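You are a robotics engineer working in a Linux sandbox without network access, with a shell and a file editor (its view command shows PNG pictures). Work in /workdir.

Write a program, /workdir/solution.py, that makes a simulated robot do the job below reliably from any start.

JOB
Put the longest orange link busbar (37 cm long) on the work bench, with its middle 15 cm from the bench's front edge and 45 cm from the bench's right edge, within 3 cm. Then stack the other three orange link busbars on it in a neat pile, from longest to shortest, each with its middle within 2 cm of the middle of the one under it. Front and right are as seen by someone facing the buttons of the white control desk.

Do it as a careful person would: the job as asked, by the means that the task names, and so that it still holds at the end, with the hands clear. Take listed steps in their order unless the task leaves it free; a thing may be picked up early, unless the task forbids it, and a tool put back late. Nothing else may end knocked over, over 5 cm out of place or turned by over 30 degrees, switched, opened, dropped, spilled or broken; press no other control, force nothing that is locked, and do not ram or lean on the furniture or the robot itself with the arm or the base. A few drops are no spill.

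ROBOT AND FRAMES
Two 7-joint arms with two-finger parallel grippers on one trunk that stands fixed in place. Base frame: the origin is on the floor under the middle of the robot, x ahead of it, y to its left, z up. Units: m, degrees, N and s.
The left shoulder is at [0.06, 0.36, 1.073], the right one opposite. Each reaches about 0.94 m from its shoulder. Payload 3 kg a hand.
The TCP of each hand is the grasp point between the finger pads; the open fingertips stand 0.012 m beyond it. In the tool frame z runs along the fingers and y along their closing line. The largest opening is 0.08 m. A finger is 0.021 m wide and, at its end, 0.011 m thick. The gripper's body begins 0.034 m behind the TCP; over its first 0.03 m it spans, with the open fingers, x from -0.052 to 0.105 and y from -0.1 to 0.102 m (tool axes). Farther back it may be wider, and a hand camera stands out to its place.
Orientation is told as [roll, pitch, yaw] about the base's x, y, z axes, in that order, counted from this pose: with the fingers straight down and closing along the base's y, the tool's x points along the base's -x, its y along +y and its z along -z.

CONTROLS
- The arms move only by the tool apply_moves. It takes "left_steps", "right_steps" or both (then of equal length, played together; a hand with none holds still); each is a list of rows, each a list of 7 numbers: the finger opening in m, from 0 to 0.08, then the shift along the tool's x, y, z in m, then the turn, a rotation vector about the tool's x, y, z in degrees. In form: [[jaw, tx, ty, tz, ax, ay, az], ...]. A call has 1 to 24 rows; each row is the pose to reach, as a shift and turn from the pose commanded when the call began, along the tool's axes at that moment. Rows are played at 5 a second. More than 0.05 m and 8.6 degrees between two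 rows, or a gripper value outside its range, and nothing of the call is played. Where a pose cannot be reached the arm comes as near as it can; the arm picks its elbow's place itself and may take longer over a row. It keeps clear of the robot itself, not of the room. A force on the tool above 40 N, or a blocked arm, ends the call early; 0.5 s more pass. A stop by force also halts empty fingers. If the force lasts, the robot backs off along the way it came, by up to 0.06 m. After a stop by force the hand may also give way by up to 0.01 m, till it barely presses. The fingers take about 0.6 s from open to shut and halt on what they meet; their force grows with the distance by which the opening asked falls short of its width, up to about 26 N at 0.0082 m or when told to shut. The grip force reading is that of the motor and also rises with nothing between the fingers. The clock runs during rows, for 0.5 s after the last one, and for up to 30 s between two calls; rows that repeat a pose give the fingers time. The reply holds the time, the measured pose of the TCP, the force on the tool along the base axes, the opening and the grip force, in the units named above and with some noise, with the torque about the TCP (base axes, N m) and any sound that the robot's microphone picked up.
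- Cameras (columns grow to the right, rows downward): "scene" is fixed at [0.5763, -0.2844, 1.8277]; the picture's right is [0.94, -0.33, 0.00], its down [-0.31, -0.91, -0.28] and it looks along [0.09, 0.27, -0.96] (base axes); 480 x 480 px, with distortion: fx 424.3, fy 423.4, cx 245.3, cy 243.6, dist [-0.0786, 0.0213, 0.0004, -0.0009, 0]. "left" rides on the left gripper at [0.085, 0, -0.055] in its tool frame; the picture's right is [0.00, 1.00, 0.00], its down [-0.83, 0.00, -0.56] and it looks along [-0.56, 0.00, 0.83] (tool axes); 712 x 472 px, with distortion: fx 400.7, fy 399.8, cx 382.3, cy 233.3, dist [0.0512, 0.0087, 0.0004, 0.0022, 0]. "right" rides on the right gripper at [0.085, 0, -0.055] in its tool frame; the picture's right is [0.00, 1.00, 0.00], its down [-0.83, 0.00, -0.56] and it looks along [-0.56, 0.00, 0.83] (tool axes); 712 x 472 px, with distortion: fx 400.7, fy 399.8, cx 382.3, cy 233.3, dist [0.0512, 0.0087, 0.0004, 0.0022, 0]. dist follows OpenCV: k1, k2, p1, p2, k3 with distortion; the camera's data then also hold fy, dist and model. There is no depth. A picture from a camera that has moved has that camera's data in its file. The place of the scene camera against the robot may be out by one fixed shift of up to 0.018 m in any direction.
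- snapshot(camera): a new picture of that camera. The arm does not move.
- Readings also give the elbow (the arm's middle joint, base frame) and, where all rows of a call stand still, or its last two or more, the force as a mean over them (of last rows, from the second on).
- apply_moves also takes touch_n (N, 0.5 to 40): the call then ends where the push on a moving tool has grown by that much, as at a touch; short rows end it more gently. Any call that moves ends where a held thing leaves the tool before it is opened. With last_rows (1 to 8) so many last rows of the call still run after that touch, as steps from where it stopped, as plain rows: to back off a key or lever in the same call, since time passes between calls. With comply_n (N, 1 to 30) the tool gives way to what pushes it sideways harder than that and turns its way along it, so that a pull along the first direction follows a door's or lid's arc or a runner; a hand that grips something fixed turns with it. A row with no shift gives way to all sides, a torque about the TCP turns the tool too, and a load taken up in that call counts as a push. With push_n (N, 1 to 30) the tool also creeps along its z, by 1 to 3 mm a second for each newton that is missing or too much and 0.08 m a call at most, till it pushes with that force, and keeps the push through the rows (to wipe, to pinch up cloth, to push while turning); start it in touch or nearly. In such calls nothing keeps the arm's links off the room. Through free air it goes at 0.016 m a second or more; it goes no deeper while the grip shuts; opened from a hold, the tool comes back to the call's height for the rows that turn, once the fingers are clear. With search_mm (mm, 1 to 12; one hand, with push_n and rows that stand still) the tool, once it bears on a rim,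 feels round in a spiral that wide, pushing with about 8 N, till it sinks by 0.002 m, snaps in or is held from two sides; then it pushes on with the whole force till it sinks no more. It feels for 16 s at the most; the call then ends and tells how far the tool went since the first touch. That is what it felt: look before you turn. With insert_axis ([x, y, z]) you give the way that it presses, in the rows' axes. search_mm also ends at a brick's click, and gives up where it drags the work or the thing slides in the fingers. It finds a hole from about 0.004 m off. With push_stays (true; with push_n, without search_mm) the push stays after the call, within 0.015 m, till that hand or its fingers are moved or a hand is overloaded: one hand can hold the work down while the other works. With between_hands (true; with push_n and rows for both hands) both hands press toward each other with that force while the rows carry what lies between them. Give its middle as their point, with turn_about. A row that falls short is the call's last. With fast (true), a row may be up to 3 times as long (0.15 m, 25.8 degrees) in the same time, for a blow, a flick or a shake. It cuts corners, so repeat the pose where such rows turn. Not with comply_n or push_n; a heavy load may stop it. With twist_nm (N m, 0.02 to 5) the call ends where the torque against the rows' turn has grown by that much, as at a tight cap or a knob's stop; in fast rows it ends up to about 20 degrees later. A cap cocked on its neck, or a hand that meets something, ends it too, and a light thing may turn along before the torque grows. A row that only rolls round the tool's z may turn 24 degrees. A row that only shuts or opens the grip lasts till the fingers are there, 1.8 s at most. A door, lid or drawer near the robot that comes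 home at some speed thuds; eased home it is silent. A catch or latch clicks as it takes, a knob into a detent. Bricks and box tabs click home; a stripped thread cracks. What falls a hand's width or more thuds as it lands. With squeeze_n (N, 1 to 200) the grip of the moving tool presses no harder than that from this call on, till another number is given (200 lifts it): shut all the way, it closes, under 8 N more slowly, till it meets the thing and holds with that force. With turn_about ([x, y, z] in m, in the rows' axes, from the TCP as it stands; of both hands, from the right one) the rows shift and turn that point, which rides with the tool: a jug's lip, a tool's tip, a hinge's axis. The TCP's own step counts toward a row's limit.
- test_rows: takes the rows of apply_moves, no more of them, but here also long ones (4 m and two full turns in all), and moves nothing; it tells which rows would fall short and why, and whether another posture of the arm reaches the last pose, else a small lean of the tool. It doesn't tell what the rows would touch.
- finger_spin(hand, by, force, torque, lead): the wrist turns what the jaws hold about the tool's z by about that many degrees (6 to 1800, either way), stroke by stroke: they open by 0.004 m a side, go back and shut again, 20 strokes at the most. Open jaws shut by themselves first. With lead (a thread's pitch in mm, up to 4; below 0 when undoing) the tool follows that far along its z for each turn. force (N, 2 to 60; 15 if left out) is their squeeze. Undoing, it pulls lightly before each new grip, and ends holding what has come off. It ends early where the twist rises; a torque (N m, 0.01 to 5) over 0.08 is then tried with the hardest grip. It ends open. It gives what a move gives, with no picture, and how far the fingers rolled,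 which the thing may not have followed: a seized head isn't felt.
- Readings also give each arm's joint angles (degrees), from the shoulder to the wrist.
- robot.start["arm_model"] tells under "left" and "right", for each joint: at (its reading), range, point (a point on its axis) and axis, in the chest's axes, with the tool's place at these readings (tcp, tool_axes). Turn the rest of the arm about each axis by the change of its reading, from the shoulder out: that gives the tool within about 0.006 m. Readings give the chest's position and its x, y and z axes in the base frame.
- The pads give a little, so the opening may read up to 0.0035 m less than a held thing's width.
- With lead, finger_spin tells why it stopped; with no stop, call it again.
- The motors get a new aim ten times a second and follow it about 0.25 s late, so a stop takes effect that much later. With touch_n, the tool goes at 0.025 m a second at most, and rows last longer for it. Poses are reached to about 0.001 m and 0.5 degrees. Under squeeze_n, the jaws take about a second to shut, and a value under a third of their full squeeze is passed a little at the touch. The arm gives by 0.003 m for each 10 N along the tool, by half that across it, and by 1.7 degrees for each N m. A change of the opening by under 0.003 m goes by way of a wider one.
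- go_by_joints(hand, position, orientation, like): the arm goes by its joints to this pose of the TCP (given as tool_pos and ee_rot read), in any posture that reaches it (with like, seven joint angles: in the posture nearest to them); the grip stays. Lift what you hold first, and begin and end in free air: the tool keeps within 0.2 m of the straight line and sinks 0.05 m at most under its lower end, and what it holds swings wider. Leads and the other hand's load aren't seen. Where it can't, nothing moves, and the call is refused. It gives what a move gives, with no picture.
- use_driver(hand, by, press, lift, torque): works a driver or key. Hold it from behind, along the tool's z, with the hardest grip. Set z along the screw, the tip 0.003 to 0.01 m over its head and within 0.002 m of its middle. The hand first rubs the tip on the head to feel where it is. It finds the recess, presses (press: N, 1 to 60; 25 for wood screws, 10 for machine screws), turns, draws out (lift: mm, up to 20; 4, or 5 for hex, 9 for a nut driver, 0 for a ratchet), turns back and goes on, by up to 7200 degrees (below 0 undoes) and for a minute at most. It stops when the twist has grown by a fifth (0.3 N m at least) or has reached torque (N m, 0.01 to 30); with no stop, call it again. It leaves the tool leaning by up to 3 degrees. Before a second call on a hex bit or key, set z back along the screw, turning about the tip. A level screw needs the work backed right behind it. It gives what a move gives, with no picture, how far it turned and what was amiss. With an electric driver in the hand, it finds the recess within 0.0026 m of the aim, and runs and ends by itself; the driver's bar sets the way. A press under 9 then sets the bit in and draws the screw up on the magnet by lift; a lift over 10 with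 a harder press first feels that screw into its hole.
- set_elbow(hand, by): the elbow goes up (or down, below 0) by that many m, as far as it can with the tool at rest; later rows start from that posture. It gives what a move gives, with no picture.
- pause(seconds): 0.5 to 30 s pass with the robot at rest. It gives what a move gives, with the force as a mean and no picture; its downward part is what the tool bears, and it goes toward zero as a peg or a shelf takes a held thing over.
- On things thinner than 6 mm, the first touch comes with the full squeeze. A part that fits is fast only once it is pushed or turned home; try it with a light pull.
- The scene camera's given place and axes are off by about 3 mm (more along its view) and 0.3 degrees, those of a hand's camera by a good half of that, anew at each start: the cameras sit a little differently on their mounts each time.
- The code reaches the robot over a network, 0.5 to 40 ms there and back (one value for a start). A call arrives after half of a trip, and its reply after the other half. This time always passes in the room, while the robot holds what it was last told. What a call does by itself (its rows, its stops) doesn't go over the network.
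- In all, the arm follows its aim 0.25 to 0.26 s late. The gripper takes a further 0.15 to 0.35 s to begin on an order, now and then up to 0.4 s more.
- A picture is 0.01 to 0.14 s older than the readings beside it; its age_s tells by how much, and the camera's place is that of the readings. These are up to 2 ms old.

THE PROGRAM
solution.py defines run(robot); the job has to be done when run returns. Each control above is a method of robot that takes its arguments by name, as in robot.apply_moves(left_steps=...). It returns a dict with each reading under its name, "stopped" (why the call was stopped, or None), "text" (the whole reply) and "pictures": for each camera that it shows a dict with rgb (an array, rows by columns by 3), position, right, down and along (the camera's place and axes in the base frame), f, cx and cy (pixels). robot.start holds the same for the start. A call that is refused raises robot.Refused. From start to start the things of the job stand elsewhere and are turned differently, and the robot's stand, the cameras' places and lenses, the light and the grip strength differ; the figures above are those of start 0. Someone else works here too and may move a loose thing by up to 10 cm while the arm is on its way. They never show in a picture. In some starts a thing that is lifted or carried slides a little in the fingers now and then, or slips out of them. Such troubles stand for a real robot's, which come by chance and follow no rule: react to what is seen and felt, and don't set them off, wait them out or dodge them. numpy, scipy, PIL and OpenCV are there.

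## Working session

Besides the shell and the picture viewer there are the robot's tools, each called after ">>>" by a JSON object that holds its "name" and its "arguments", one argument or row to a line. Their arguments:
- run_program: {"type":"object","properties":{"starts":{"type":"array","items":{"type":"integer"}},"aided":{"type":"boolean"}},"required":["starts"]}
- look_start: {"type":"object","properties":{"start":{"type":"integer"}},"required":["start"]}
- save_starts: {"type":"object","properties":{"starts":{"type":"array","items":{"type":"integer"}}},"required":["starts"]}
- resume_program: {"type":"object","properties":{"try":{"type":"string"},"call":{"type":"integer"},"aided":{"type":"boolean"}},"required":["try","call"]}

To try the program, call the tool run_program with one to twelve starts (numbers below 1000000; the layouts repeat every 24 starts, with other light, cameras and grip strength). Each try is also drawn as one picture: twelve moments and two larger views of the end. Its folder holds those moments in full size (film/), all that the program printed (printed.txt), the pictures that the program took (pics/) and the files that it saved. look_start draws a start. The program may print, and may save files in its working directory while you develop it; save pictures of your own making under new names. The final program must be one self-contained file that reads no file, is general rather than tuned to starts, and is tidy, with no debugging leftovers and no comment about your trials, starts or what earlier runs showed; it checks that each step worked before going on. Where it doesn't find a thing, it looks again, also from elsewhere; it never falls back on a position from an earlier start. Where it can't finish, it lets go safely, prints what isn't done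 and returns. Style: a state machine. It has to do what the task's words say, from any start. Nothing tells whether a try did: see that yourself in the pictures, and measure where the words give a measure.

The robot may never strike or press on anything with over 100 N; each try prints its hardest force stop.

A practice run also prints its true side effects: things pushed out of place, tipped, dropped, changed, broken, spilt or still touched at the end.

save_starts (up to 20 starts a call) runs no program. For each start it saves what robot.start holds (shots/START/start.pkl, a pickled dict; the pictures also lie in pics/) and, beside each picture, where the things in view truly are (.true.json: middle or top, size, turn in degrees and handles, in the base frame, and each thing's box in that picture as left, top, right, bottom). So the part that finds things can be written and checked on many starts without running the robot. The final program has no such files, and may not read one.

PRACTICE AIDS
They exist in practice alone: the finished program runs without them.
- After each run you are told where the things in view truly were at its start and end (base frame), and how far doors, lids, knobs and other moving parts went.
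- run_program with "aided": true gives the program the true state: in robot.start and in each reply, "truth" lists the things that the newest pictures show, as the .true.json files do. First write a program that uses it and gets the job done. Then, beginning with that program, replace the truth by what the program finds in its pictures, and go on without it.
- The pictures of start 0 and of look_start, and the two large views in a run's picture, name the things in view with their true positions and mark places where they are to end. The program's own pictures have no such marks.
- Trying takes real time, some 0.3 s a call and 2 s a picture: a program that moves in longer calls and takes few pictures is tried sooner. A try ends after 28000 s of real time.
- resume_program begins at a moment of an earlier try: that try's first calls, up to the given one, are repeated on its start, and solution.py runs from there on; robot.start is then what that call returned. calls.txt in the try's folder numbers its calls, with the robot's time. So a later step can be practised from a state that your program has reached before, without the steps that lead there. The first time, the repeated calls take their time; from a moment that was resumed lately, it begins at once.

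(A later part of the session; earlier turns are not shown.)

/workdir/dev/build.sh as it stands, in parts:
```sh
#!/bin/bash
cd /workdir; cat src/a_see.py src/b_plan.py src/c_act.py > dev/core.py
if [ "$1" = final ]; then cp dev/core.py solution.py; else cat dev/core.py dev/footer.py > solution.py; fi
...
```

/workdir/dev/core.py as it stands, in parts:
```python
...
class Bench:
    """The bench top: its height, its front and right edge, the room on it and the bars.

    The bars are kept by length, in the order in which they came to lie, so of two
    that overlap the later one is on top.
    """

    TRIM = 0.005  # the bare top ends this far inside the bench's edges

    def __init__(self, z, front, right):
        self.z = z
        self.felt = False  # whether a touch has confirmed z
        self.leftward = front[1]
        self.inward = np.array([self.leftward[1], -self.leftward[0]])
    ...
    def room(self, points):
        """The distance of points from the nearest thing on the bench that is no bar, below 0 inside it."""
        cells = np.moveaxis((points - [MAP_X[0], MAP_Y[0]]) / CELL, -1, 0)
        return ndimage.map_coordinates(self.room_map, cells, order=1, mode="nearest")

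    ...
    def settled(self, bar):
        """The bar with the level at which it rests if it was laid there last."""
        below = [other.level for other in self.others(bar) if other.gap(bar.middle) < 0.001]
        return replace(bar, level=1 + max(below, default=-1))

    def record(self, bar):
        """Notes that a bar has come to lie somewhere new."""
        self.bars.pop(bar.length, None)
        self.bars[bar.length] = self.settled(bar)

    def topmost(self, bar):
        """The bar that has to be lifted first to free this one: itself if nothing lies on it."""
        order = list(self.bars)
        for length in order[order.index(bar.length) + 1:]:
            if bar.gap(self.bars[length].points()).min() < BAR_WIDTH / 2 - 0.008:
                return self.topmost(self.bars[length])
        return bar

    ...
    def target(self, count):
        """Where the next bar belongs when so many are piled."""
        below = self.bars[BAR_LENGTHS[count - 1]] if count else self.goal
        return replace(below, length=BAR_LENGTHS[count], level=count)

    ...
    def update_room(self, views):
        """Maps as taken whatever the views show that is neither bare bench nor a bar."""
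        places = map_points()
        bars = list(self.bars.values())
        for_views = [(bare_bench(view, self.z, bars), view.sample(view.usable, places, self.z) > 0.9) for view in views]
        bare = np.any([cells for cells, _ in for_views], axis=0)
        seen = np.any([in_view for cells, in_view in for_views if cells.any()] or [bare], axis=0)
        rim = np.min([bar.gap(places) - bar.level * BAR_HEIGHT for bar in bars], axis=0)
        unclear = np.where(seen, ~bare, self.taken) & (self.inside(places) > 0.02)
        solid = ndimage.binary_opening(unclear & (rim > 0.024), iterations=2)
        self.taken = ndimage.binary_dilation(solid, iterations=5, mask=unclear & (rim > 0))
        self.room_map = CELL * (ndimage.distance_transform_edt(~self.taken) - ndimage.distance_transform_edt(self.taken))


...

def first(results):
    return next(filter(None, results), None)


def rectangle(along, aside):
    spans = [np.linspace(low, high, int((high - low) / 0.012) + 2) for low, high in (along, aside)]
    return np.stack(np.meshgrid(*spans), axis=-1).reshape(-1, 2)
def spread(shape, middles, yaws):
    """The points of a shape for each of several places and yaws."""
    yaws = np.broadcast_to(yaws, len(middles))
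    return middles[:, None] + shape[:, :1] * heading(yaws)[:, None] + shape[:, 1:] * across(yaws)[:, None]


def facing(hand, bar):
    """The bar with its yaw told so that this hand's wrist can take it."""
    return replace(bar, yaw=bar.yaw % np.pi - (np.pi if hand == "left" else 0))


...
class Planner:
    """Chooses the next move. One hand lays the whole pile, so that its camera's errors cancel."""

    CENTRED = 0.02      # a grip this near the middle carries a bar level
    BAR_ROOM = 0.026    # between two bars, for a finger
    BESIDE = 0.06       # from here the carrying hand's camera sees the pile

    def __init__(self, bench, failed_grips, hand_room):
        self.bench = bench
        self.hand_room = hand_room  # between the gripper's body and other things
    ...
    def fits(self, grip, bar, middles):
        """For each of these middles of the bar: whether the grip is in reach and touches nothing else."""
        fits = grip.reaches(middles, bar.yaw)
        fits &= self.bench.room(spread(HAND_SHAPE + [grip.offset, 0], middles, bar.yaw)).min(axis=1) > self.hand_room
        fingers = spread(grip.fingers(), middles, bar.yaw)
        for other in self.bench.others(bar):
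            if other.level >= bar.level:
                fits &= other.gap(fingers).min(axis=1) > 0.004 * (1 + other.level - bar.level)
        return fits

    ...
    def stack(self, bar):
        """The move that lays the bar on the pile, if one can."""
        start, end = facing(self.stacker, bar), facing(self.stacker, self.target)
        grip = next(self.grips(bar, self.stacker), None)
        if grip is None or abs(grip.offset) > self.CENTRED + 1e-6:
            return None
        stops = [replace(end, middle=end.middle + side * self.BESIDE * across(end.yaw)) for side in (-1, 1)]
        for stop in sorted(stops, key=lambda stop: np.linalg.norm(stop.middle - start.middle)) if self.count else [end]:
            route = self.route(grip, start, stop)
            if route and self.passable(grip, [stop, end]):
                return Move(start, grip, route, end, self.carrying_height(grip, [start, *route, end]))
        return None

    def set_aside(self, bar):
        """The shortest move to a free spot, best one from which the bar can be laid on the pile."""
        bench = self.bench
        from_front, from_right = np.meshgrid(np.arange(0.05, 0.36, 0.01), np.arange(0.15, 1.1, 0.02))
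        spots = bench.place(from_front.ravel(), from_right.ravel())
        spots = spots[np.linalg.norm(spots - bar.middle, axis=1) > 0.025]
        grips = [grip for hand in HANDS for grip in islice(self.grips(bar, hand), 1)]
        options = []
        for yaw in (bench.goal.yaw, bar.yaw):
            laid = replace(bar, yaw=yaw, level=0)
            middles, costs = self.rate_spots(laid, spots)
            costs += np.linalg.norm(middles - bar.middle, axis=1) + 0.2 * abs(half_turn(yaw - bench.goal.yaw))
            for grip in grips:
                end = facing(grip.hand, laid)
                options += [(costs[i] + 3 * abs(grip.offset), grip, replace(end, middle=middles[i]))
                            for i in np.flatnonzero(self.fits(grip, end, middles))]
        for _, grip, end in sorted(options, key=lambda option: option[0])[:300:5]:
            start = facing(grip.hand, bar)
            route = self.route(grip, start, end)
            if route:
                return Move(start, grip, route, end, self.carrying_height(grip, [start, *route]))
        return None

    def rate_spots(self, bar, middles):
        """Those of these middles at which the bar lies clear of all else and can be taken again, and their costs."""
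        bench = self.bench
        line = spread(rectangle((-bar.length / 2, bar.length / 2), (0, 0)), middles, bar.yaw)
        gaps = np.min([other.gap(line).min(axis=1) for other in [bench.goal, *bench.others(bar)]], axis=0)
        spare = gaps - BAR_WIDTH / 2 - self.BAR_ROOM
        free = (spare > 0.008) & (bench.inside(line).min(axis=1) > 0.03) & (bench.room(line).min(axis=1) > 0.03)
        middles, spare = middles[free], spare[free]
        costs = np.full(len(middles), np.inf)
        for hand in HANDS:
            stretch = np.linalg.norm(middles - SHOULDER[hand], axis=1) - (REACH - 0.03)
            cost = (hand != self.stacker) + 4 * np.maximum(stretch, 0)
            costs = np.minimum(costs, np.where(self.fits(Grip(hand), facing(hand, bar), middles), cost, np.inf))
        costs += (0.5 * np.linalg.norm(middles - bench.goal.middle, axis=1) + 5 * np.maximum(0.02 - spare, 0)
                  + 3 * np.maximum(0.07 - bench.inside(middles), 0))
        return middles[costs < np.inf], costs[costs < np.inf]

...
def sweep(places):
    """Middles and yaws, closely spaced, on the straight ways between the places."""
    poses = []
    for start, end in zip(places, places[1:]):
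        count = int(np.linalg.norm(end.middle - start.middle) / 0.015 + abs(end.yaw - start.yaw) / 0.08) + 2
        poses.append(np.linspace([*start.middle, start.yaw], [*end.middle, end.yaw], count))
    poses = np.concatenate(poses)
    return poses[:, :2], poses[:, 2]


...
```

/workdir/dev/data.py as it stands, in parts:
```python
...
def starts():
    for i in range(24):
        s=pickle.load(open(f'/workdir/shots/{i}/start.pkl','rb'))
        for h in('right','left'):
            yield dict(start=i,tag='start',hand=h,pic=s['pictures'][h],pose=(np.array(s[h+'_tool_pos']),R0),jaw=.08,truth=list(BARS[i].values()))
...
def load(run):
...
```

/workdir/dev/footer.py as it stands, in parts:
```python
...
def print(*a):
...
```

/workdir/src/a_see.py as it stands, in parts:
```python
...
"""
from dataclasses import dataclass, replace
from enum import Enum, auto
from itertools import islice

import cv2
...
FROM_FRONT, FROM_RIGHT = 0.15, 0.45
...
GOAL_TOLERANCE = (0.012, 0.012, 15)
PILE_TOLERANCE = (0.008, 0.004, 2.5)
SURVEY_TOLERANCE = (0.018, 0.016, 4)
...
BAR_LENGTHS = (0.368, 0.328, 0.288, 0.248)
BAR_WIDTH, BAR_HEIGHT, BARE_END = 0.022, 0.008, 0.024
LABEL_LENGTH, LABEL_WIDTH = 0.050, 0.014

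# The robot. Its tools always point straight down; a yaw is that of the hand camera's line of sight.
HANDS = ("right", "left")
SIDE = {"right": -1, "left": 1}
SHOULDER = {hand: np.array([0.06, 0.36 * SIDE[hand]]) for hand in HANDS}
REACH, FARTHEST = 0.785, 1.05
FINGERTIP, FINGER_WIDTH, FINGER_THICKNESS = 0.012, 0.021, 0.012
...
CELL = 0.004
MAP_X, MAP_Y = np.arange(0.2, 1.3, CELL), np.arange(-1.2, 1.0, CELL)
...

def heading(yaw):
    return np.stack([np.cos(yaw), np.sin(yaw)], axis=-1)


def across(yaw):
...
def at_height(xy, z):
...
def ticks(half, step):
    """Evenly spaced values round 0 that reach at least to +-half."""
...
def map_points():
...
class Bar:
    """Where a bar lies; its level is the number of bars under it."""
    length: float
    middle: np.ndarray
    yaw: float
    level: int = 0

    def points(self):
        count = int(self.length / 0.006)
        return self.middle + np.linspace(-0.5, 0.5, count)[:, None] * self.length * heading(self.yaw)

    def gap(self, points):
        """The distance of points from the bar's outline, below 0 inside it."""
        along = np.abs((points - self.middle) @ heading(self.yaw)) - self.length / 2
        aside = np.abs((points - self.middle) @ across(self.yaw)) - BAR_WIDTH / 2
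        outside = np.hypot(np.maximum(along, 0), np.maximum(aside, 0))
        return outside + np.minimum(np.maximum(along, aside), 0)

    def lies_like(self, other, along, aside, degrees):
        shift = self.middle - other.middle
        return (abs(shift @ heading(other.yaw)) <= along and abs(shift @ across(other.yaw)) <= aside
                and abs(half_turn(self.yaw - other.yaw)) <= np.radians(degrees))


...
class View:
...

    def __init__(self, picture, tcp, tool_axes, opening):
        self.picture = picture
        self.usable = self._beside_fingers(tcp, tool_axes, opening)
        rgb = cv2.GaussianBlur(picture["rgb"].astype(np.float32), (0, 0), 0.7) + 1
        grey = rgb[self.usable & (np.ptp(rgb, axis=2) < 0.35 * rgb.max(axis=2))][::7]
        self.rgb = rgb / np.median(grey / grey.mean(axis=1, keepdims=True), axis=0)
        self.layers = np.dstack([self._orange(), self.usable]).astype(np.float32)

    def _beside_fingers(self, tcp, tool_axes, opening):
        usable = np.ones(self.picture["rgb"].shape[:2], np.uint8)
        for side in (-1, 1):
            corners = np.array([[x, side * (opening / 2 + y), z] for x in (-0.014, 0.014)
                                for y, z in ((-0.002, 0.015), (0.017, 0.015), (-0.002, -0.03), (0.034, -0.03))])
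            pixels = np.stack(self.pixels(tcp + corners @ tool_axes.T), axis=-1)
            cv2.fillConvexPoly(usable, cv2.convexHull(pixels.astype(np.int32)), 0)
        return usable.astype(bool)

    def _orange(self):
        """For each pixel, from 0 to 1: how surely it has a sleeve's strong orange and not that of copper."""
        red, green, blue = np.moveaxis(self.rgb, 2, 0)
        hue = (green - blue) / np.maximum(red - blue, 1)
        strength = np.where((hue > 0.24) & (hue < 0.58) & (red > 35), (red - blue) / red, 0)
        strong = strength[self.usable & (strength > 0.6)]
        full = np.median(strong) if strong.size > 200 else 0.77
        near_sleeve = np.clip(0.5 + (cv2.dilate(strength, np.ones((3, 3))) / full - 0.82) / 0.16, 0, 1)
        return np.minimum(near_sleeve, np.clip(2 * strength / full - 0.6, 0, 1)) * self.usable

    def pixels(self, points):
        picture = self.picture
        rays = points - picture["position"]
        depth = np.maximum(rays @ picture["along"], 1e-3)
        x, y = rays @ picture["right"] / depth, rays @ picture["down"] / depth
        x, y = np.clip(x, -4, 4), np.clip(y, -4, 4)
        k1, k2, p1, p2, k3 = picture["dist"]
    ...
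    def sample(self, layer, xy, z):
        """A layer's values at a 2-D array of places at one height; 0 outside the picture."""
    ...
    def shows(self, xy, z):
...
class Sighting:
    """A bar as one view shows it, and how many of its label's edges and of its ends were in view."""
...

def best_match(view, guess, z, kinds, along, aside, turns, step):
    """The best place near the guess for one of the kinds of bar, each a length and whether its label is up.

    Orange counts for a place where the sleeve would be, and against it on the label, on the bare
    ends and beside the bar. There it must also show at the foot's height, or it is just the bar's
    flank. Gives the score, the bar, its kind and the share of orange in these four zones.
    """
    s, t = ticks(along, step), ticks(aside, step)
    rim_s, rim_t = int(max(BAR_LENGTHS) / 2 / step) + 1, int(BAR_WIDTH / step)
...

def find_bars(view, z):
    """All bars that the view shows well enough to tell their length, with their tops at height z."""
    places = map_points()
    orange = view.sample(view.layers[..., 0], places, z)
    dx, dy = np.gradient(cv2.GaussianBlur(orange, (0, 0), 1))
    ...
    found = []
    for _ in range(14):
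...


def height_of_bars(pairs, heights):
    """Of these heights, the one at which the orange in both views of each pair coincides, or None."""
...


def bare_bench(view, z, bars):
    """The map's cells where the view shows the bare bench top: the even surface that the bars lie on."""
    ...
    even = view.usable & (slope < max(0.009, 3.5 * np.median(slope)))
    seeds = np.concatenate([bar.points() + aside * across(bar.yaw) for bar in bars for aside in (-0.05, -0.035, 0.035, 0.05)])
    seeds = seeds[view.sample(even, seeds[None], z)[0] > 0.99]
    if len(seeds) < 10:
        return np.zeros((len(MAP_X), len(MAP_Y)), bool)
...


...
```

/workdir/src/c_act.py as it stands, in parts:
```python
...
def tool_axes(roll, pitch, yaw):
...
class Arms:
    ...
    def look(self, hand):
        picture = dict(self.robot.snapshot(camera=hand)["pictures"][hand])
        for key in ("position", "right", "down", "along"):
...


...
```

>>> {"name": "resume_program", "arguments": {
  "try": "runs/007_start14",
  "call": 132,
  "aided": true
}}

```text
start 14: the program ran to its end; ended at 242 s after 34 calls; force stops 0; side effects: none; picture: runs/012_start14/film.png
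truly, at the start (base frame, m): link busbar middle [0.581, -0.099, 0.864], turned -90.0 degrees; bench front strip top [0.695, 0.59, 0.86], turned -90.0 degrees; link busbar middle [0.763, -0.223, 0.864], turned 84.0 degrees; link busbar middle [0.616, 0.27, 0.864], turned -98.0 degrees; link busbar middle [0.728, 0.28, 0.864], turned -108.0 degrees; mode switch middle [0.865, 0.331, 0.927], turned to 0.0 degrees (shut 0.0, open 90.0); main switch middle [0.865, 0.266, 0.927], turned to 90.0 degrees (shut 0.0, open 90.0); vacuum switch middle [0.865, 0.396, 0.927], turned to 0.0 degrees (shut 0.0, open 90.0); swing across button middle [0.865, 0.455, 0.923], slid to -0.0 (shut 0.0, open 0.004); lower button middle [0.865, 0.51, 0.923], slid to -0.0 (shut 0.0, open 0.004); reset button middle [0.947, 0.4, 0.923], slid to -0.0 (shut 0.0, open 0.004); swing square button middle [0.935, 0.455, 0.923], slid to -0.0 (shut 0.0, open 0.004)
truly, at the end (base frame, m): link busbar middle [0.708, -0.164, 0.864], turned -90.0 degrees; bench front strip top [0.695, 0.59, 0.86], turned -90.0 degrees; link busbar middle [0.709, -0.163, 0.872], turned 90.0 degrees; link busbar middle [0.659, 0.122, 0.864], turned 90.0 degrees; link busbar middle [0.728, 0.28, 0.864], turned -108.0 degrees
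truly, parts that move: mode switch turns from 0 (shut) to 90 (open) degrees: 0 at the start, 0 to 0 on the way, 0 at the end; main switch turns from 0 (shut) to 90 (open) degrees: 90 at the start, 90 to 90 on the way, 90 at the end; vacuum switch turns from 0 (shut) to 90 (open) degrees: 0 at the start, 0 to 0 on the way, 0 at the end; swing across button slides from 0 (shut) to 4 (open) mm: -0 at the start, -0 to -0 on the way, -0 at the end; lower button slides from 0 (shut) to 4 (open) mm: -0 at the start, -0 to -0 on the way, -0 at the end; reset button slides from 0 (shut) to 4 (open) mm: -0 at the start, -0 to -0 on the way, -0 at the end; swing square button slides from 0 (shut) to 4 (open) mm: -0 at the start, -0 to -0 on the way, -0 at the end; scanner button slides from 0 (shut) to 3 (open) mm: -0 at the start, -0 to -0 on the way, -0 at the end
214.8 [0.6584, -0.0566, 0.873] [0.6, -0.8, 0.9] [0.0, 0.03, -0.02] 0.0217 None
216.4 [0.6595, -0.0931, 0.9433] [0.0, 0.2, -0.1] [0.05, -0.01, 0.02] 0.0217 None
([0.66, 0.031, 0.901], -90.0, 164)
217.9 [0.6583, -0.1087, 1.0083] [0.4, -0.7, 0.3] [0.03, 0.05, 0.03] 0.0217 None
([0.659, 0.002, 0.937], -90.0, 149)
219.3 [0.659, -0.1105, 1.0618] [-0.3, -1.0, 0.6] [-0.05, -0.01, -0.02] 0.0217 None
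([0.66, -0.019, 0.966], -90.0, 134)
220.8 [0.6595, -0.056, 1.1057] [-0.1, -0.5, -0.3] [0.01, 0.03, 0.0] 0.0217 None
([0.66, 0.008, 0.989], -90.0, 117)
222.4 [0.6588, 0.0085, 1.1323] [1.8, 0.4, -1.4] [-0.03, 0.04, 0.02] 0.0217 None
([0.659, 0.035, 1.003], -91.0, 98)
224.0 [0.6597, 0.08, 1.1421] [0.1, -0.9, -1.5] [0.0, 0.02, -0.02] 0.0217 None
([0.659, 0.1, 1.012], -85.0, 95)
225.5 [0.6589, 0.1513, 1.1345] [0.0, -0.2, 2.3] [0.0, 0.01, 0.0] 0.0217 None
([0.659, 0.164, 1.004], -92.0, 91)
227.1 [0.6591, 0.2166, 1.1065] [1.2, 2.1, 9.3] [0.06, 0.07, -0.02] 0.0218 None
([0.659, 0.202, 1.0], 90.0, 76)
228.6 [0.6589, 0.2696, 1.0584] [-0.5, 0.2, 0.3] [-0.03, -0.01, -0.01] 0.0218 None
([0.658, 0.213, 0.973], 89.0, 51)
230.0 [0.659, 0.2708, 1.0067] [0.1, -0.5, -1.1] [0.02, -0.02, 0.01] 0.0217 None
([0.659, 0.194, 0.942], 90.0, 34)
231.6 [0.6599, 0.2519, 0.9429] [0.4, 0.3, -0.8] [-0.02, 0.02, 0.03] 0.0217 None
([0.66, 0.162, 0.904], 90.0, 17)
233.1 [0.6592, 0.2164, 0.8759] [0.4, 0.0, 3.5] [-0.02, 0.02, 0.07] 0.0217 None
([0.659, 0.122, 0.864], 90.0, 0)
([0.659, 0.122, 0.864], 90.0, 0)
```

```bash
cd /workdir
python3 - <<'E'
import pickle,numpy as np
d=np.array([pickle.load(open(f'shots/{i}/start.pkl','rb'))['pictures']['right']['dist'] for i in range(24)]); print(d.min(0),d.max(0))
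p='src/a_see.py'; s=open(p).read()
def rep(a,b):
    global s
    assert s.count(a)==1,a
    s=s.replace(a,b)
rep("from dataclasses import","from copy import copy\nfrom dataclasses import")
rep('''    level: int = 0

    def points''','''    level: int = 0
    label_up: bool = True

    def points''')
rep('''    def lies_like(self''','''    def overlaps(self, other):
        return self.gap(other.points()).min() < 0.003

    def lies_like(self''')
a=s.index('    def __init__(self, picture'); b=s.index('    def _orange')
s=s[:a]+'''    def __init__(self, picture, tcp, tool_axes, opening):
        self.picture = picture
        finger = np.array([[x, opening / 2 + y, z] for x in (-0.014, 0.014)
                           for y, z in ((-0.002, 0.015), (0.017, 0.015), (-0.002, -0.03), (0.034, -0.03))])
        self.usable = ~self._outlines(tcp + finger * (1, side, 1) @ tool_axes.T for side in (-1, 1))
        rgb = cv2.GaussianBlur(picture["rgb"].astype(np.float32), (0, 0), 0.7) + 1
        grey = rgb[self.usable & (np.ptp(rgb, axis=2) < 0.35 * rgb.max(axis=2))][::7]
        self.rgb = rgb / np.median(grey / grey.mean(axis=1, keepdims=True), axis=0)
        self.layers = np.dstack([self._orange(), self.usable]).astype(np.float32)

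    def _outlines(self, bodies):
        """The pixels that these convex bodies cover, each given by its corners."""
        covered = np.zeros(self.picture["rgb"].shape[:2], np.uint8)
        for corners in bodies:
            pixels = np.stack(self.pixels(corners), axis=-1)
            if np.abs(pixels).max() < 4000:
                cv2.fillConvexPoly(covered, cv2.convexHull(pixels.astype(np.int32)), 1)
        return covered.astype(bool)

    def without(self, bars, z, margin):
        """This view with some bars blotted out, down to the bench at height z."""
        pieces = []
        for bar in bars:
            line = replace(bar, length=bar.length + 2 * margin).points()
            rims = np.stack([at_height(line + side * (BAR_WIDTH / 2 + margin) * across(bar.yaw), height)
                             for side in (-1, 1) for height in (z, z + (bar.level + 1) * BAR_HEIGHT)], axis=1)
            pieces += list(np.concatenate([rims[:-1], rims[1:]], axis=1))
        view = copy(self)
        view.usable = self.usable & ~self._outlines(pieces)
        view.layers = self.layers * view.usable[..., None]
        return view

'''+s[b:]
a=s.index('def best_match'); b=s.index('def find_bars')
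s=s[:a]+'''def best_match(view, guesses, z, along, aside, turns, step):
    """The best fit of one of the guesses, which are kinds of bar at one place, when shifted and turned.

    Orange counts for a fit where the sleeve would be, and against it on the label, on the bare
    ends and beside the bar. There it must also show at the foot's height, or it is just the bar's
    flank. Gives the score, the bar and the share of orange in these four zones.
    """
    s, t = ticks(along, step), ticks(aside, step)
    rim_s, rim_t = int(max(BAR_LENGTHS) / 2 / step) + 1, int(BAR_WIDTH / step)
    strip_s, strip_t = ticks(s[-1] + rim_s * step, step), ticks(t[-1] + rim_t * step, step)

    def box(sums, length, width):
        rows, columns = int(width / 2 / step), int(length / 2 / step)
        band = sums[rim_t + rows + 1:][:len(t)] - sums[rim_t - rows:][:len(t)]
        return band[:, rim_s + columns + 1:][:, :len(s)] - band[:, rim_s - columns:][:, :len(s)]

    matches = []
    centre, foot_z = guesses[0].middle, z - (guesses[0].level + 1) * BAR_HEIGHT
    for yaw in guesses[0].yaw + turns:
        places = centre + strip_s[None, :, None] * heading(yaw) + strip_t[:, None, None] * across(yaw)
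        top, foot = view.sample(view.layers, places, z), view.sample(view.layers, places, foot_z)
        top, solid = cv2.integral(top), cv2.integral(np.minimum(top, foot))
        for guess in guesses:
            sleeved = guess.length - 2 * BARE_END
            label = box(top, LABEL_LENGTH, LABEL_WIDTH) * guess.label_up
            sleeve = box(top, sleeved, BAR_WIDTH) - label
            bare = box(top, guess.length, BAR_WIDTH) - sleeve - label
            beside = box(solid, sleeved, BAR_WIDTH + 0.01) - box(solid, sleeved, BAR_WIDTH)
            scores = sleeve @ [2, -1] + label @ [-3, 1] - 0.3 * bare[..., 0] - beside[..., 0]
            row, column = np.unravel_index(scores.argmax(), scores.shape)
            bar = replace(guess, middle=centre + s[column] * heading(yaw) + t[row] * across(yaw), yaw=yaw)
            shares = [zone[row, column, 0] / (zone[row, column, 1] + 5) for zone in (sleeve, label, bare, beside)]
            matches.append((scores[row, column] * step ** 2, bar, shares))
    return max(matches, key=lambda match: match[0])


def locate(view, guess, z, along, aside, degrees=9, lengths=None):
    """Looks near the guess for a bar whose top is at height z. Gives a sighting or None."""
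    guesses = [replace(guess, length=length, label_up=label_up) for length in lengths or [guess.length]
               for label_up in (guess.label_up, not guess.label_up)]
    _, bar, _ = best_match(view, guesses, z, along, aside, np.radians(ticks(degrees, 1.5)), 0.002)
    score, bar, shares = best_match(view, [bar], z, 0.005, 0.003, np.radians(ticks(1.5, 0.3)), 0.002 / 3)
    sleeve, label, bare, beside = shares
    if score < 0.025 * BAR_WIDTH or sleeve < 0.76 or label > 0.5 or bare > 0.7:
        return None
    if beside > (0.65 if bar.label_up else 0.3):
        return None

    def edges_in_view(distance):
        probes = (distance + np.array([[-0.006], [0.006]])) * heading(bar.yaw)
        return sum(bool(view.shows(bar.middle + side * probes, z).all()) for side in (-1, 1))

    label_edges = edges_in_view(LABEL_LENGTH / 2) if bar.label_up else 0
    return Sighting(bar, score, label_edges, edges_in_view(bar.length / 2 - BARE_END))


'''+s[b:]
a=s.index('def find_bars'); b=s.index('def height_of_bars')
s=s[:a]+'''def sightings_in(view, z):
    """All bars that the view shows well enough to tell their length, with their tops at height z."""
    places = map_points()
    orange = view.sample(view.layers[..., 0], places, z)
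    dx, dy = np.gradient(cv2.GaussianBlur(orange, (0, 0), 1))
    xx, yy, xy = (cv2.GaussianBlur(product, (0, 0), 4) for product in (dx * dx, dy * dy, dx * dy))
    stripe = np.hypot(xx - yy, 2 * xy) * (orange > 0.5) * (places[..., 0] < FARTHEST)
    for _ in range(14):
        peak = np.unravel_index(stripe.argmax(), stripe.shape)
        if stripe[peak] < 0.012:
            break
        piece = Bar(0.08, places[peak], np.arctan2(2 * xy[peak], xx[peak] - yy[peak]) / 2 + np.pi / 2)
        stripe[piece.gap(places) < 0.006] = 0
        seen = locate(view, piece, z, 0.16, 0.02, lengths=BAR_LENGTHS)
        if seen:
            stripe[seen.bar.gap(places) < 0.004] = 0
            if seen.measured and seen.bar.middle[0] < FARTHEST:
                yield seen


def find_bars(views, z):
    """The bars on the bench at height z, by length: for each length and each place the clearest sighting."""
    sightings = [seen for view in views for seen in sightings_in(view, z + BAR_HEIGHT)]
    bars = {}
    for seen in sorted(sightings, key=lambda seen: -seen.score):
        if not any(bar.lies_like(seen.bar, 0.03, 0.011, 4) for bar in bars.values()):
            bars.setdefault(seen.bar.length, seen.bar)
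    return bars


'''+s[b:]
rep('''    seeds = np.concatenate([bar.points() + aside * across(bar.yaw) for bar in bars for aside in (-0.05, -0.035, 0.035, 0.05)])
''','''    seeds = np.concatenate([bar.points() + aside * across(bar.yaw)
                            for bar in bars for aside in (-0.05, -0.035, 0.035, 0.05)])
''')
rep("# The robot. Its tools always point straight down; a yaw is that of the hand camera's line of sight.","# The robot. Its tools always point straight down; a hand's yaw is that of its camera's line of sight.")
open(p,'w').write(s)
E
cat > src/b_plan.py <<'E'


# ------------------------------------------------------ what is known of the bench

class Bench:
    """The bench top: its height, its front and right edge, the room on it and the bars.

    The bars are kept by length, in the order in which they came to lie, so of two
    that overlap the later one is on top.
    """

    TRIM = 0.005  # the bare top ends this far inside the bench's edges

    def __init__(self, z, front, right):
        self.z = z
        self.felt = False  # whether a touch has confirmed z
        self.leftward = front[1]
        self.inward = np.array([self.leftward[1], -self.leftward[0]])
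        self.corner = ((front[0] @ self.inward - self.TRIM) * self.inward
                       + (right[0] @ self.leftward - self.TRIM) * self.leftward)
        self.goal = Bar(BAR_LENGTHS[0], self.place(FROM_FRONT, FROM_RIGHT),
                        np.arctan2(self.leftward[1], self.leftward[0]))
        self.bars = {}
        self.taken = self.inside(map_points()) > 0
        self.room_map = None

    def place(self, from_front, from_right):
        return self.corner + np.multiply.outer(from_front, self.inward) + np.multiply.outer(from_right, self.leftward)

    def inside(self, points):
        return np.minimum((points - self.corner) @ self.inward, (points - self.corner) @ self.leftward)

    def underside(self, bar):
        return self.z + bar.level * BAR_HEIGHT

    def top(self, bar):
        return self.underside(bar) + BAR_HEIGHT

    def room(self, points):
        """The distance of points from the nearest thing on the bench that is no bar, below 0 inside it."""
        cells = np.moveaxis((points - [MAP_X[0], MAP_Y[0]]) / CELL, -1, 0)
        return ndimage.map_coordinates(self.room_map, cells, order=1, mode="nearest")

    def others(self, bar):
        return [other for other in self.bars.values() if other.length != bar.length]

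    def settled(self, bar):
        """The bar with the level at which it rests if it was laid there last."""
        below = [other.level for other in self.others(bar) if other.gap(bar.middle) < 0]
        return replace(bar, level=1 + max(below, default=-1))

    def forget(self, bar):
        self.bars.pop(bar.length, None)

    def record(self, bar):
        """Notes that a bar has come to lie somewhere new."""
        self.forget(bar)
        self.bars[bar.length] = self.settled(bar)

    def topmost(self, bar):
        """The bar that has to be lifted first to free this one: itself if nothing lies on it."""
        order = list(self.bars)
        for length in order[order.index(bar.length) + 1:]:
            if bar.overlaps(self.bars[length]):
                return self.topmost(self.bars[length])
        return bar

    def piled(self):
        """How many bars, from the longest on, lie where and how the job wants them."""
        for count, length in enumerate(BAR_LENGTHS):
            bar = self.bars.get(length)
            tolerance = PILE_TOLERANCE if count else GOAL_TOLERANCE
            if not (bar and bar.label_up and bar.level == count and bar.lies_like(self.target(count), *tolerance)):
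                return count
        return len(BAR_LENGTHS)

    def target(self, count):
        """Where the next bar belongs when so many are piled."""
        below = self.bars[BAR_LENGTHS[count - 1]] if count else self.goal
        return replace(below, length=BAR_LENGTHS[count], level=count)

    def identify(self, views, place):
        """The bar that the views show at about this place and level, or None."""
        sightings = [locate(view, place, self.top(place), 0.12, 0.016, lengths=BAR_LENGTHS) for view in views]
        sightings = [seen for seen in sightings if seen and seen.measured]
        return max(sightings, key=lambda seen: seen.score).bar if sightings else None

    def update_bars(self, views):
        """Keeps the bars that are still in place and those under them, then searches for the others."""
        known = list(self.bars.values())
        lost = [length for length in BAR_LENGTHS if length not in self.bars]
        kept, new = {}, []
        for bar in reversed(known):
            covered = any(bar.overlaps(upper) for upper in [*kept.values(), *new])
            seen = bar if covered else self.identify(views, bar)
            if seen and seen.length == bar.length:
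                kept[bar.length] = bar if seen.lies_like(bar, *SURVEY_TOLERANCE) else seen
            elif seen and seen.length in lost and seen.length not in self.bars:
                kept[bar.length] = bar
                new.append(self.identify(views, replace(seen, level=bar.level + 1)) or seen)
                lost.remove(seen.length)
            else:
                lost.append(bar.length)
        while lost:
            found = find_bars([view.without([*kept.values(), *new], self.z, 0.003) for view in views], self.z)
            bar = first(map(found.get, lost))
            if bar is None:
                break
            new.append(bar)
            lost.remove(bar.length)
            kept.update({under.length: under for under in known if under.length in lost and under.overlaps(bar)})
            lost = [length for length in lost if length not in kept]
        self.bars = {bar.length: kept[bar.length] for bar in known if bar.length in kept}
        for bar in reversed(new):
            self.record(bar)

    def update_room(self, views):
        """Maps as taken whatever the views show that is neither bare bench nor a bar."""
        places = map_points()
        bars = list(self.bars.values())
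        bare, seen = np.zeros((2, *self.taken.shape), bool)
        for view in views:
            cells = bare_bench(view, self.z, bars)
            bare |= cells
            seen |= cells.any() & (view.sample(view.usable, places, self.z) > 0.9)
        rim = np.min([bar.gap(places) - bar.level * BAR_HEIGHT for bar in bars], axis=0)
        unclear = np.where(seen, ~bare, self.taken) & (self.inside(places) > 0.02)
        solid = ndimage.binary_opening(unclear & (rim > 0.024), iterations=2)
        self.taken = ndimage.binary_dilation(solid, iterations=5, mask=unclear & (rim > 0))
        inside, outside = ndimage.distance_transform_edt(self.taken), ndimage.distance_transform_edt(~self.taken)
        self.room_map = CELL * (outside - inside)


# ---------------------------------------------------------------- planning

def rectangle(along, aside):
    spans = [np.linspace(low, high, int((high - low) / 0.012) + 2) for low, high in (along, aside)]
    return np.stack(np.meshgrid(*spans), axis=-1).reshape(-1, 2)


def footprint(bar):
    return rectangle((-bar.length / 2, bar.length / 2), (-BAR_WIDTH / 2, BAR_WIDTH / 2))


def spread(shape, middles, yaws):
    """The points of a shape for each of several places and yaws."""
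    yaws = np.broadcast_to(yaws, len(middles))
    return middles[:, None] + shape[:, :1] * heading(yaws)[:, None] + shape[:, 1:] * across(yaws)[:, None]


def sweep(places):
    """Middles and yaws, closely spaced, on the straight ways between the places."""
    poses = []
    for start, end in zip(places, places[1:]):
        count = int(np.linalg.norm(end.middle - start.middle) / 0.015 + abs(end.yaw - start.yaw) / 0.08) + 2
        poses.append(np.linspace([*start.middle, start.yaw], [*end.middle, end.yaw], count))
    poses = np.concatenate(poses)
    return poses[:, :2], poses[:, 2]


def facing(hand, bar):
    """The bar with its yaw told so that this hand's wrist can take it."""
    return replace(bar, yaw=bar.yaw % np.pi - (np.pi if hand == "left" else 0))


# The gripper's body and its camera, from above.
HAND_SHAPE = np.concatenate([rectangle((-0.036, 0.036), (-0.102, 0.102)), rectangle((-0.105, 0.052), (-0.03, 0.03))])


@dataclass(frozen=True)
class Grip:
    """How a hand meets a bar: where, counted from its middle along and across it, and opened how wide.

    The fingers close on the bar's sides, or, if it presses, both fingertips stand on its top.
    """
    hand: str
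    offset: float = 0.0
    opening: float = 0.04
    aside: float = 0.0
    presses: bool = False

    def tcp(self, bar):
        return bar.middle + self.offset * heading(bar.yaw) + self.aside * across(bar.yaw)

    def turn(self):
        return self.presses * SIDE[self.hand] * np.pi / 2

    def yaw(self, bar):
        return bar.yaw + self.turn()

    def _on_bar(self, shape):
        return spread(shape, np.array([[self.offset, self.aside]]), self.turn())[0]

    def body(self):
        return self._on_bar(HAND_SHAPE)

    def fingers(self):
        one = rectangle((-FINGER_WIDTH / 2, FINGER_WIDTH / 2), (self.opening / 2, self.opening / 2 + FINGER_THICKNESS))
        return self._on_bar(np.concatenate([one, one * [1, -1]]))

    def stretch(self, middles, yaws):
        """How far the hand is from its shoulder when the bar is at each of these places."""
        tcps = spread(np.array([[self.offset, self.aside]]), middles, yaws)[:, 0]
        return np.linalg.norm(tcps - SHOULDER[self.hand], axis=-1)


@dataclass
class Move:
    """One bar taken from where it lies along a route of places to its end, or turned over where it lies."""
    bar: Bar
    grip: Grip
    route: list
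    end: Bar
    turns_over: bool = False


class Planner:
    """Chooses the next move. One hand lays the whole pile, so that its camera's errors cancel."""

    CENTRED = 0.021   # a grip this near the middle carries a bar level
    BAR_ROOM = 0.037  # from a bar's outline to the middle line of the next, for a finger between them
    BESIDE = 0.06     # from here the carrying hand's camera sees the pile
    STUB = 0.016      # from the pinch to the bar's end when it is turned over

    def __init__(self, bench, failed_grips, hand_room):
        self.bench = bench
        self.failed_grips = failed_grips
        self.hand_room = hand_room  # between the gripper's body and other things
        self.stacker = min(HANDS, key=lambda hand: np.linalg.norm(bench.goal.middle - SHOULDER[hand]))
        self.count = bench.piled()
        self.target = bench.target(self.count)

    def next_move(self, may_drag):
        bench = self.bench
        wanted = bench.bars[self.target.length]
        loose = [bar for bar in bench.others(wanted) if bar.length not in BAR_LENGTHS[:self.count]]
        in_the_way = [bar for bar in loose if self.target.gap(bar.points()).min() < self.BAR_ROOM]
        if bench.topmost(wanted) is not wanted:
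            in_the_way = [wanted]
        if in_the_way:
            return first(self.set_aside(bench.topmost(bar), may_drag) for bar in in_the_way)
        neighbours = [bench.topmost(bar) for bar in loose if wanted.gap(bar.points()).min() < 0.08]
        move = self.stack(wanted) if wanted.label_up else self.turn_over(wanted)
        return move or first(self.set_aside(bar, may_drag) for bar in [wanted, *neighbours])

    def fits(self, grip, bar, middles, reach=REACH):
        """For each of these middles of the bar: whether the grip is in reach and touches nothing else."""
        fits = grip.stretch(middles, bar.yaw) < reach
        fits &= self.bench.room(spread(grip.body(), middles, bar.yaw)).min(axis=1) > self.hand_room
        fingers = spread(grip.fingers(), middles, bar.yaw)
        for other in self.bench.others(bar):
            if other.level >= bar.level:
                margin = 0.003 if grip.presses else 0.004 + 0.003 * (other.level - bar.level)
                fits &= other.gap(fingers).min(axis=1) > margin
        return fits

    def best_grip(self, bar, hand, presses=False):
        """Of the hand's grips that fit the bar the one nearest to its middle, or None."""
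        bar = facing(hand, bar)
        if presses:
            grips = (Grip(hand, offset, 0.06, aside, True) for aside in (0, -0.006, 0.006, -0.012, 0.012)
                     for offset in sorted(ticks(bar.length / 2 - 0.055, 0.01), key=abs))
        elif sum(bar.gap(spot) < 0.005 for spot in self.failed_grips) < 3:
            grips = (Grip(hand, offset, opening) for offset in sorted(ticks(bar.length / 2 - 0.025, 0.01), key=abs)
                     for opening in (0.04, 0.032))
        else:
            return None
        return first(grip for grip in grips if self.fits(grip, bar, bar.middle[None])[0]
                     and sum(np.linalg.norm(grip.tcp(bar) - spot) < 0.012 for spot in self.failed_grips) < 2 + presses)

    def stack(self, bar):
        """The move that lays the bar on the pile, if one can."""
        start, end = facing(self.stacker, bar), facing(self.stacker, self.target)
        grip = self.best_grip(bar, self.stacker)
        if grip is None or abs(grip.offset) > self.CENTRED:
            return None
        stops = [replace(end, middle=end.middle + side * self.BESIDE * across(end.yaw)) for side in (-1, 1)]
        for stop in sorted(stops, key=lambda stop: np.linalg.norm(stop.middle - start.middle)) if self.count else [end]:
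            route = self.route(grip, start, stop)
            if route and self.passable(grip, [stop, end]):
                return Move(start, grip, route, end)
        return None

    def can_turn_over(self, hand, bar, middles):
        """For each of these middles: whether the hand has room at both ends of the bar, and reach to raise it."""
        offsets = np.linspace(-1, 1, 5) * (bar.length / 2 - self.STUB)
        return np.all([self.fits(Grip(hand, offset), facing(hand, bar), middles, REACH - 0.07)
                       for offset in offsets], axis=0)

    def turn_over(self, bar):
        """The move that turns the bar label up where it lies, if one can."""
        if bar.level == 0 and self.bench.inside(bar.points()).min() > 0.045:
            for hand in HANDS:
                if self.can_turn_over(hand, bar, bar.middle[None])[0]:
                    start = facing(hand, bar)
                    return Move(start, Grip(hand, self.STUB - bar.length / 2), [], start, turns_over=True)
        return None

    def set_aside(self, bar, may_drag):
        """The shortest move to a free spot, best one from which the bar can be laid on the pile."""
        bench = self.bench
        grips = [self.best_grip(bar, hand, presses) for hand in HANDS for presses in {False, may_drag}]
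        from_front, from_right = np.meshgrid(np.arange(0.05, 0.36, 0.01), np.arange(0.15, 1.1, 0.02))
        spots = bench.place(from_front.ravel(), from_right.ravel())
        spots = spots[np.linalg.norm(spots - bar.middle, axis=1) > 0.025]
        options = []
        for yaw in (bench.goal.yaw, bar.yaw):
            laid = replace(bar, yaw=yaw, level=0)
            middles, costs = self.rate_spots(laid, spots)
            ways = np.linalg.norm(middles - bar.middle, axis=1)
            for grip in filter(None, grips):
                if yaw == bar.yaw or not grip.presses:
                    end = facing(grip.hand, laid)
                    efforts = (20 if grip.presses else 1) * ways + 3 * abs(grip.offset) + 0.2 * abs(np.sin(yaw - bench.goal.yaw))
                    options += [(costs[i] + efforts[i], grip, replace(end, middle=middles[i]))
                                for i in np.flatnonzero(self.fits(grip, end, middles))]
        for _, grip, end in sorted(options, key=lambda option: option[0])[:300:3]:
            start = facing(grip.hand, bar)
            route = self.route(grip, start, end)
            if route:
                return Move(start, grip, route, end)
        return None

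    def rate_spots(self, bar, middles):
        """Those of these middles at which the bar lies clear of all else and can be taken again, and their costs."""
        bench = self.bench
        line = spread(rectangle((-bar.length / 2, bar.length / 2), (0, 0)), middles, bar.yaw)
        gaps = np.min([other.gap(line).min(axis=1) for other in [bench.goal, *bench.others(bar)]], axis=0)
        free = (gaps > self.BAR_ROOM + 0.008) & (bench.room(line).min(axis=1) > 0.03)
        free &= bench.inside(line).min(axis=1) > (0.03 if bar.label_up else 0.055)
        middles, gaps = middles[free], gaps[free]
        costs = np.full(len(middles), np.inf)
        for hand in HANDS:
            ready = hand == self.stacker if bar.label_up else self.can_turn_over(hand, bar, middles)
            cost = 1 - ready + 4 * np.maximum(Grip(hand).stretch(middles, bar.yaw) - (REACH - 0.03), 0)
            costs = np.minimum(costs, np.where(self.fits(Grip(hand), facing(hand, bar), middles), cost, np.inf))
        costs += (0.5 * np.linalg.norm(middles - bench.goal.middle, axis=1)
                  + 5 * np.maximum(self.BAR_ROOM + 0.02 - gaps, 0) + 3 * np.maximum(0.07 - bench.inside(middles), 0))
        return middles[costs < np.inf], costs[costs < np.inf]

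    def route(self, grip, start, end):
        """The places to pass: straight to the end, or else, when carrying, by way of one nearby."""
        shifts = [] if grip.presses else sorted(rectangle((-0.12, 0.06), (-0.12, 0.12))[::3], key=np.linalg.norm)
        routes = [[end]] + [[replace(start, middle=start.middle + shift), end] for shift in shifts]
        return first(route for route in routes if self.passable(grip, [start, *route]))

    def passable(self, grip, places):
        """Whether the way is in reach and over the bench, and nowhere leads too near to something."""
        bench, bar = self.bench, places[0]
        middles, yaws = sweep(places)
        if grip.stretch(middles, yaws).max() > REACH or bench.inside(middles).min() < 0:
            return False
        checks = [(bench.room, footprint(bar), 0.01), (bench.room, grip.body(), self.hand_room)]
        if grip.presses:
            checks += [(other.gap, footprint(bar), 0.01) for other in bench.others(bar)]
        for distance, shape, wanted in checks:
            room = distance(spread(shape, middles, yaws)).min(axis=1)
            if room.min() < min(wanted, room[0]) - 0.002:
                return False
        return True


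def plan_move(bench, failed_grips):
    """The next move: with ample room for the hand, else with little, and by dragging only if no grip fits.

    The map counts a thing's shadow as part of it, so a little less than no room is still enough.
    """
    choices = [(0.012, False), (0.002, False), (0.012, True), (-0.008, False), (-0.008, True)]
    return first(Planner(bench, failed_grips, hand_room).next_move(may_drag) for hand_room, may_drag in choices)


def carrying_height(bench, grip, start, end):
    """For a bar's underside: as low as clears all on the way, so that a bar that slips does not fall far."""
    shape = np.concatenate([footprint(start), replace(grip, opening=BAR_WIDTH).fingers()])
    swept = spread(shape, *sweep([start, end]))
    return max([bench.top(other) for other in bench.others(start) if other.gap(swept).min() < 0.015] + [bench.z]) + 0.014
E
python3 - <<'E'
p='/workdir/src/a_see.py'; s=open(p).read()
s=s.replace("from itertools import islice\n","")
s=s.replace('''def heading(yaw):''','''def first(results):
    """The first result that is something, or None."""
    return next(filter(None, results), None)


def heading(yaw):''')
open(p,'w').write(s)
E
```

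```text
[0.0512 0.0087 0.0004 0.0022 0.    ] [0.0512 0.0087 0.0004 0.0022 0.    ]
```

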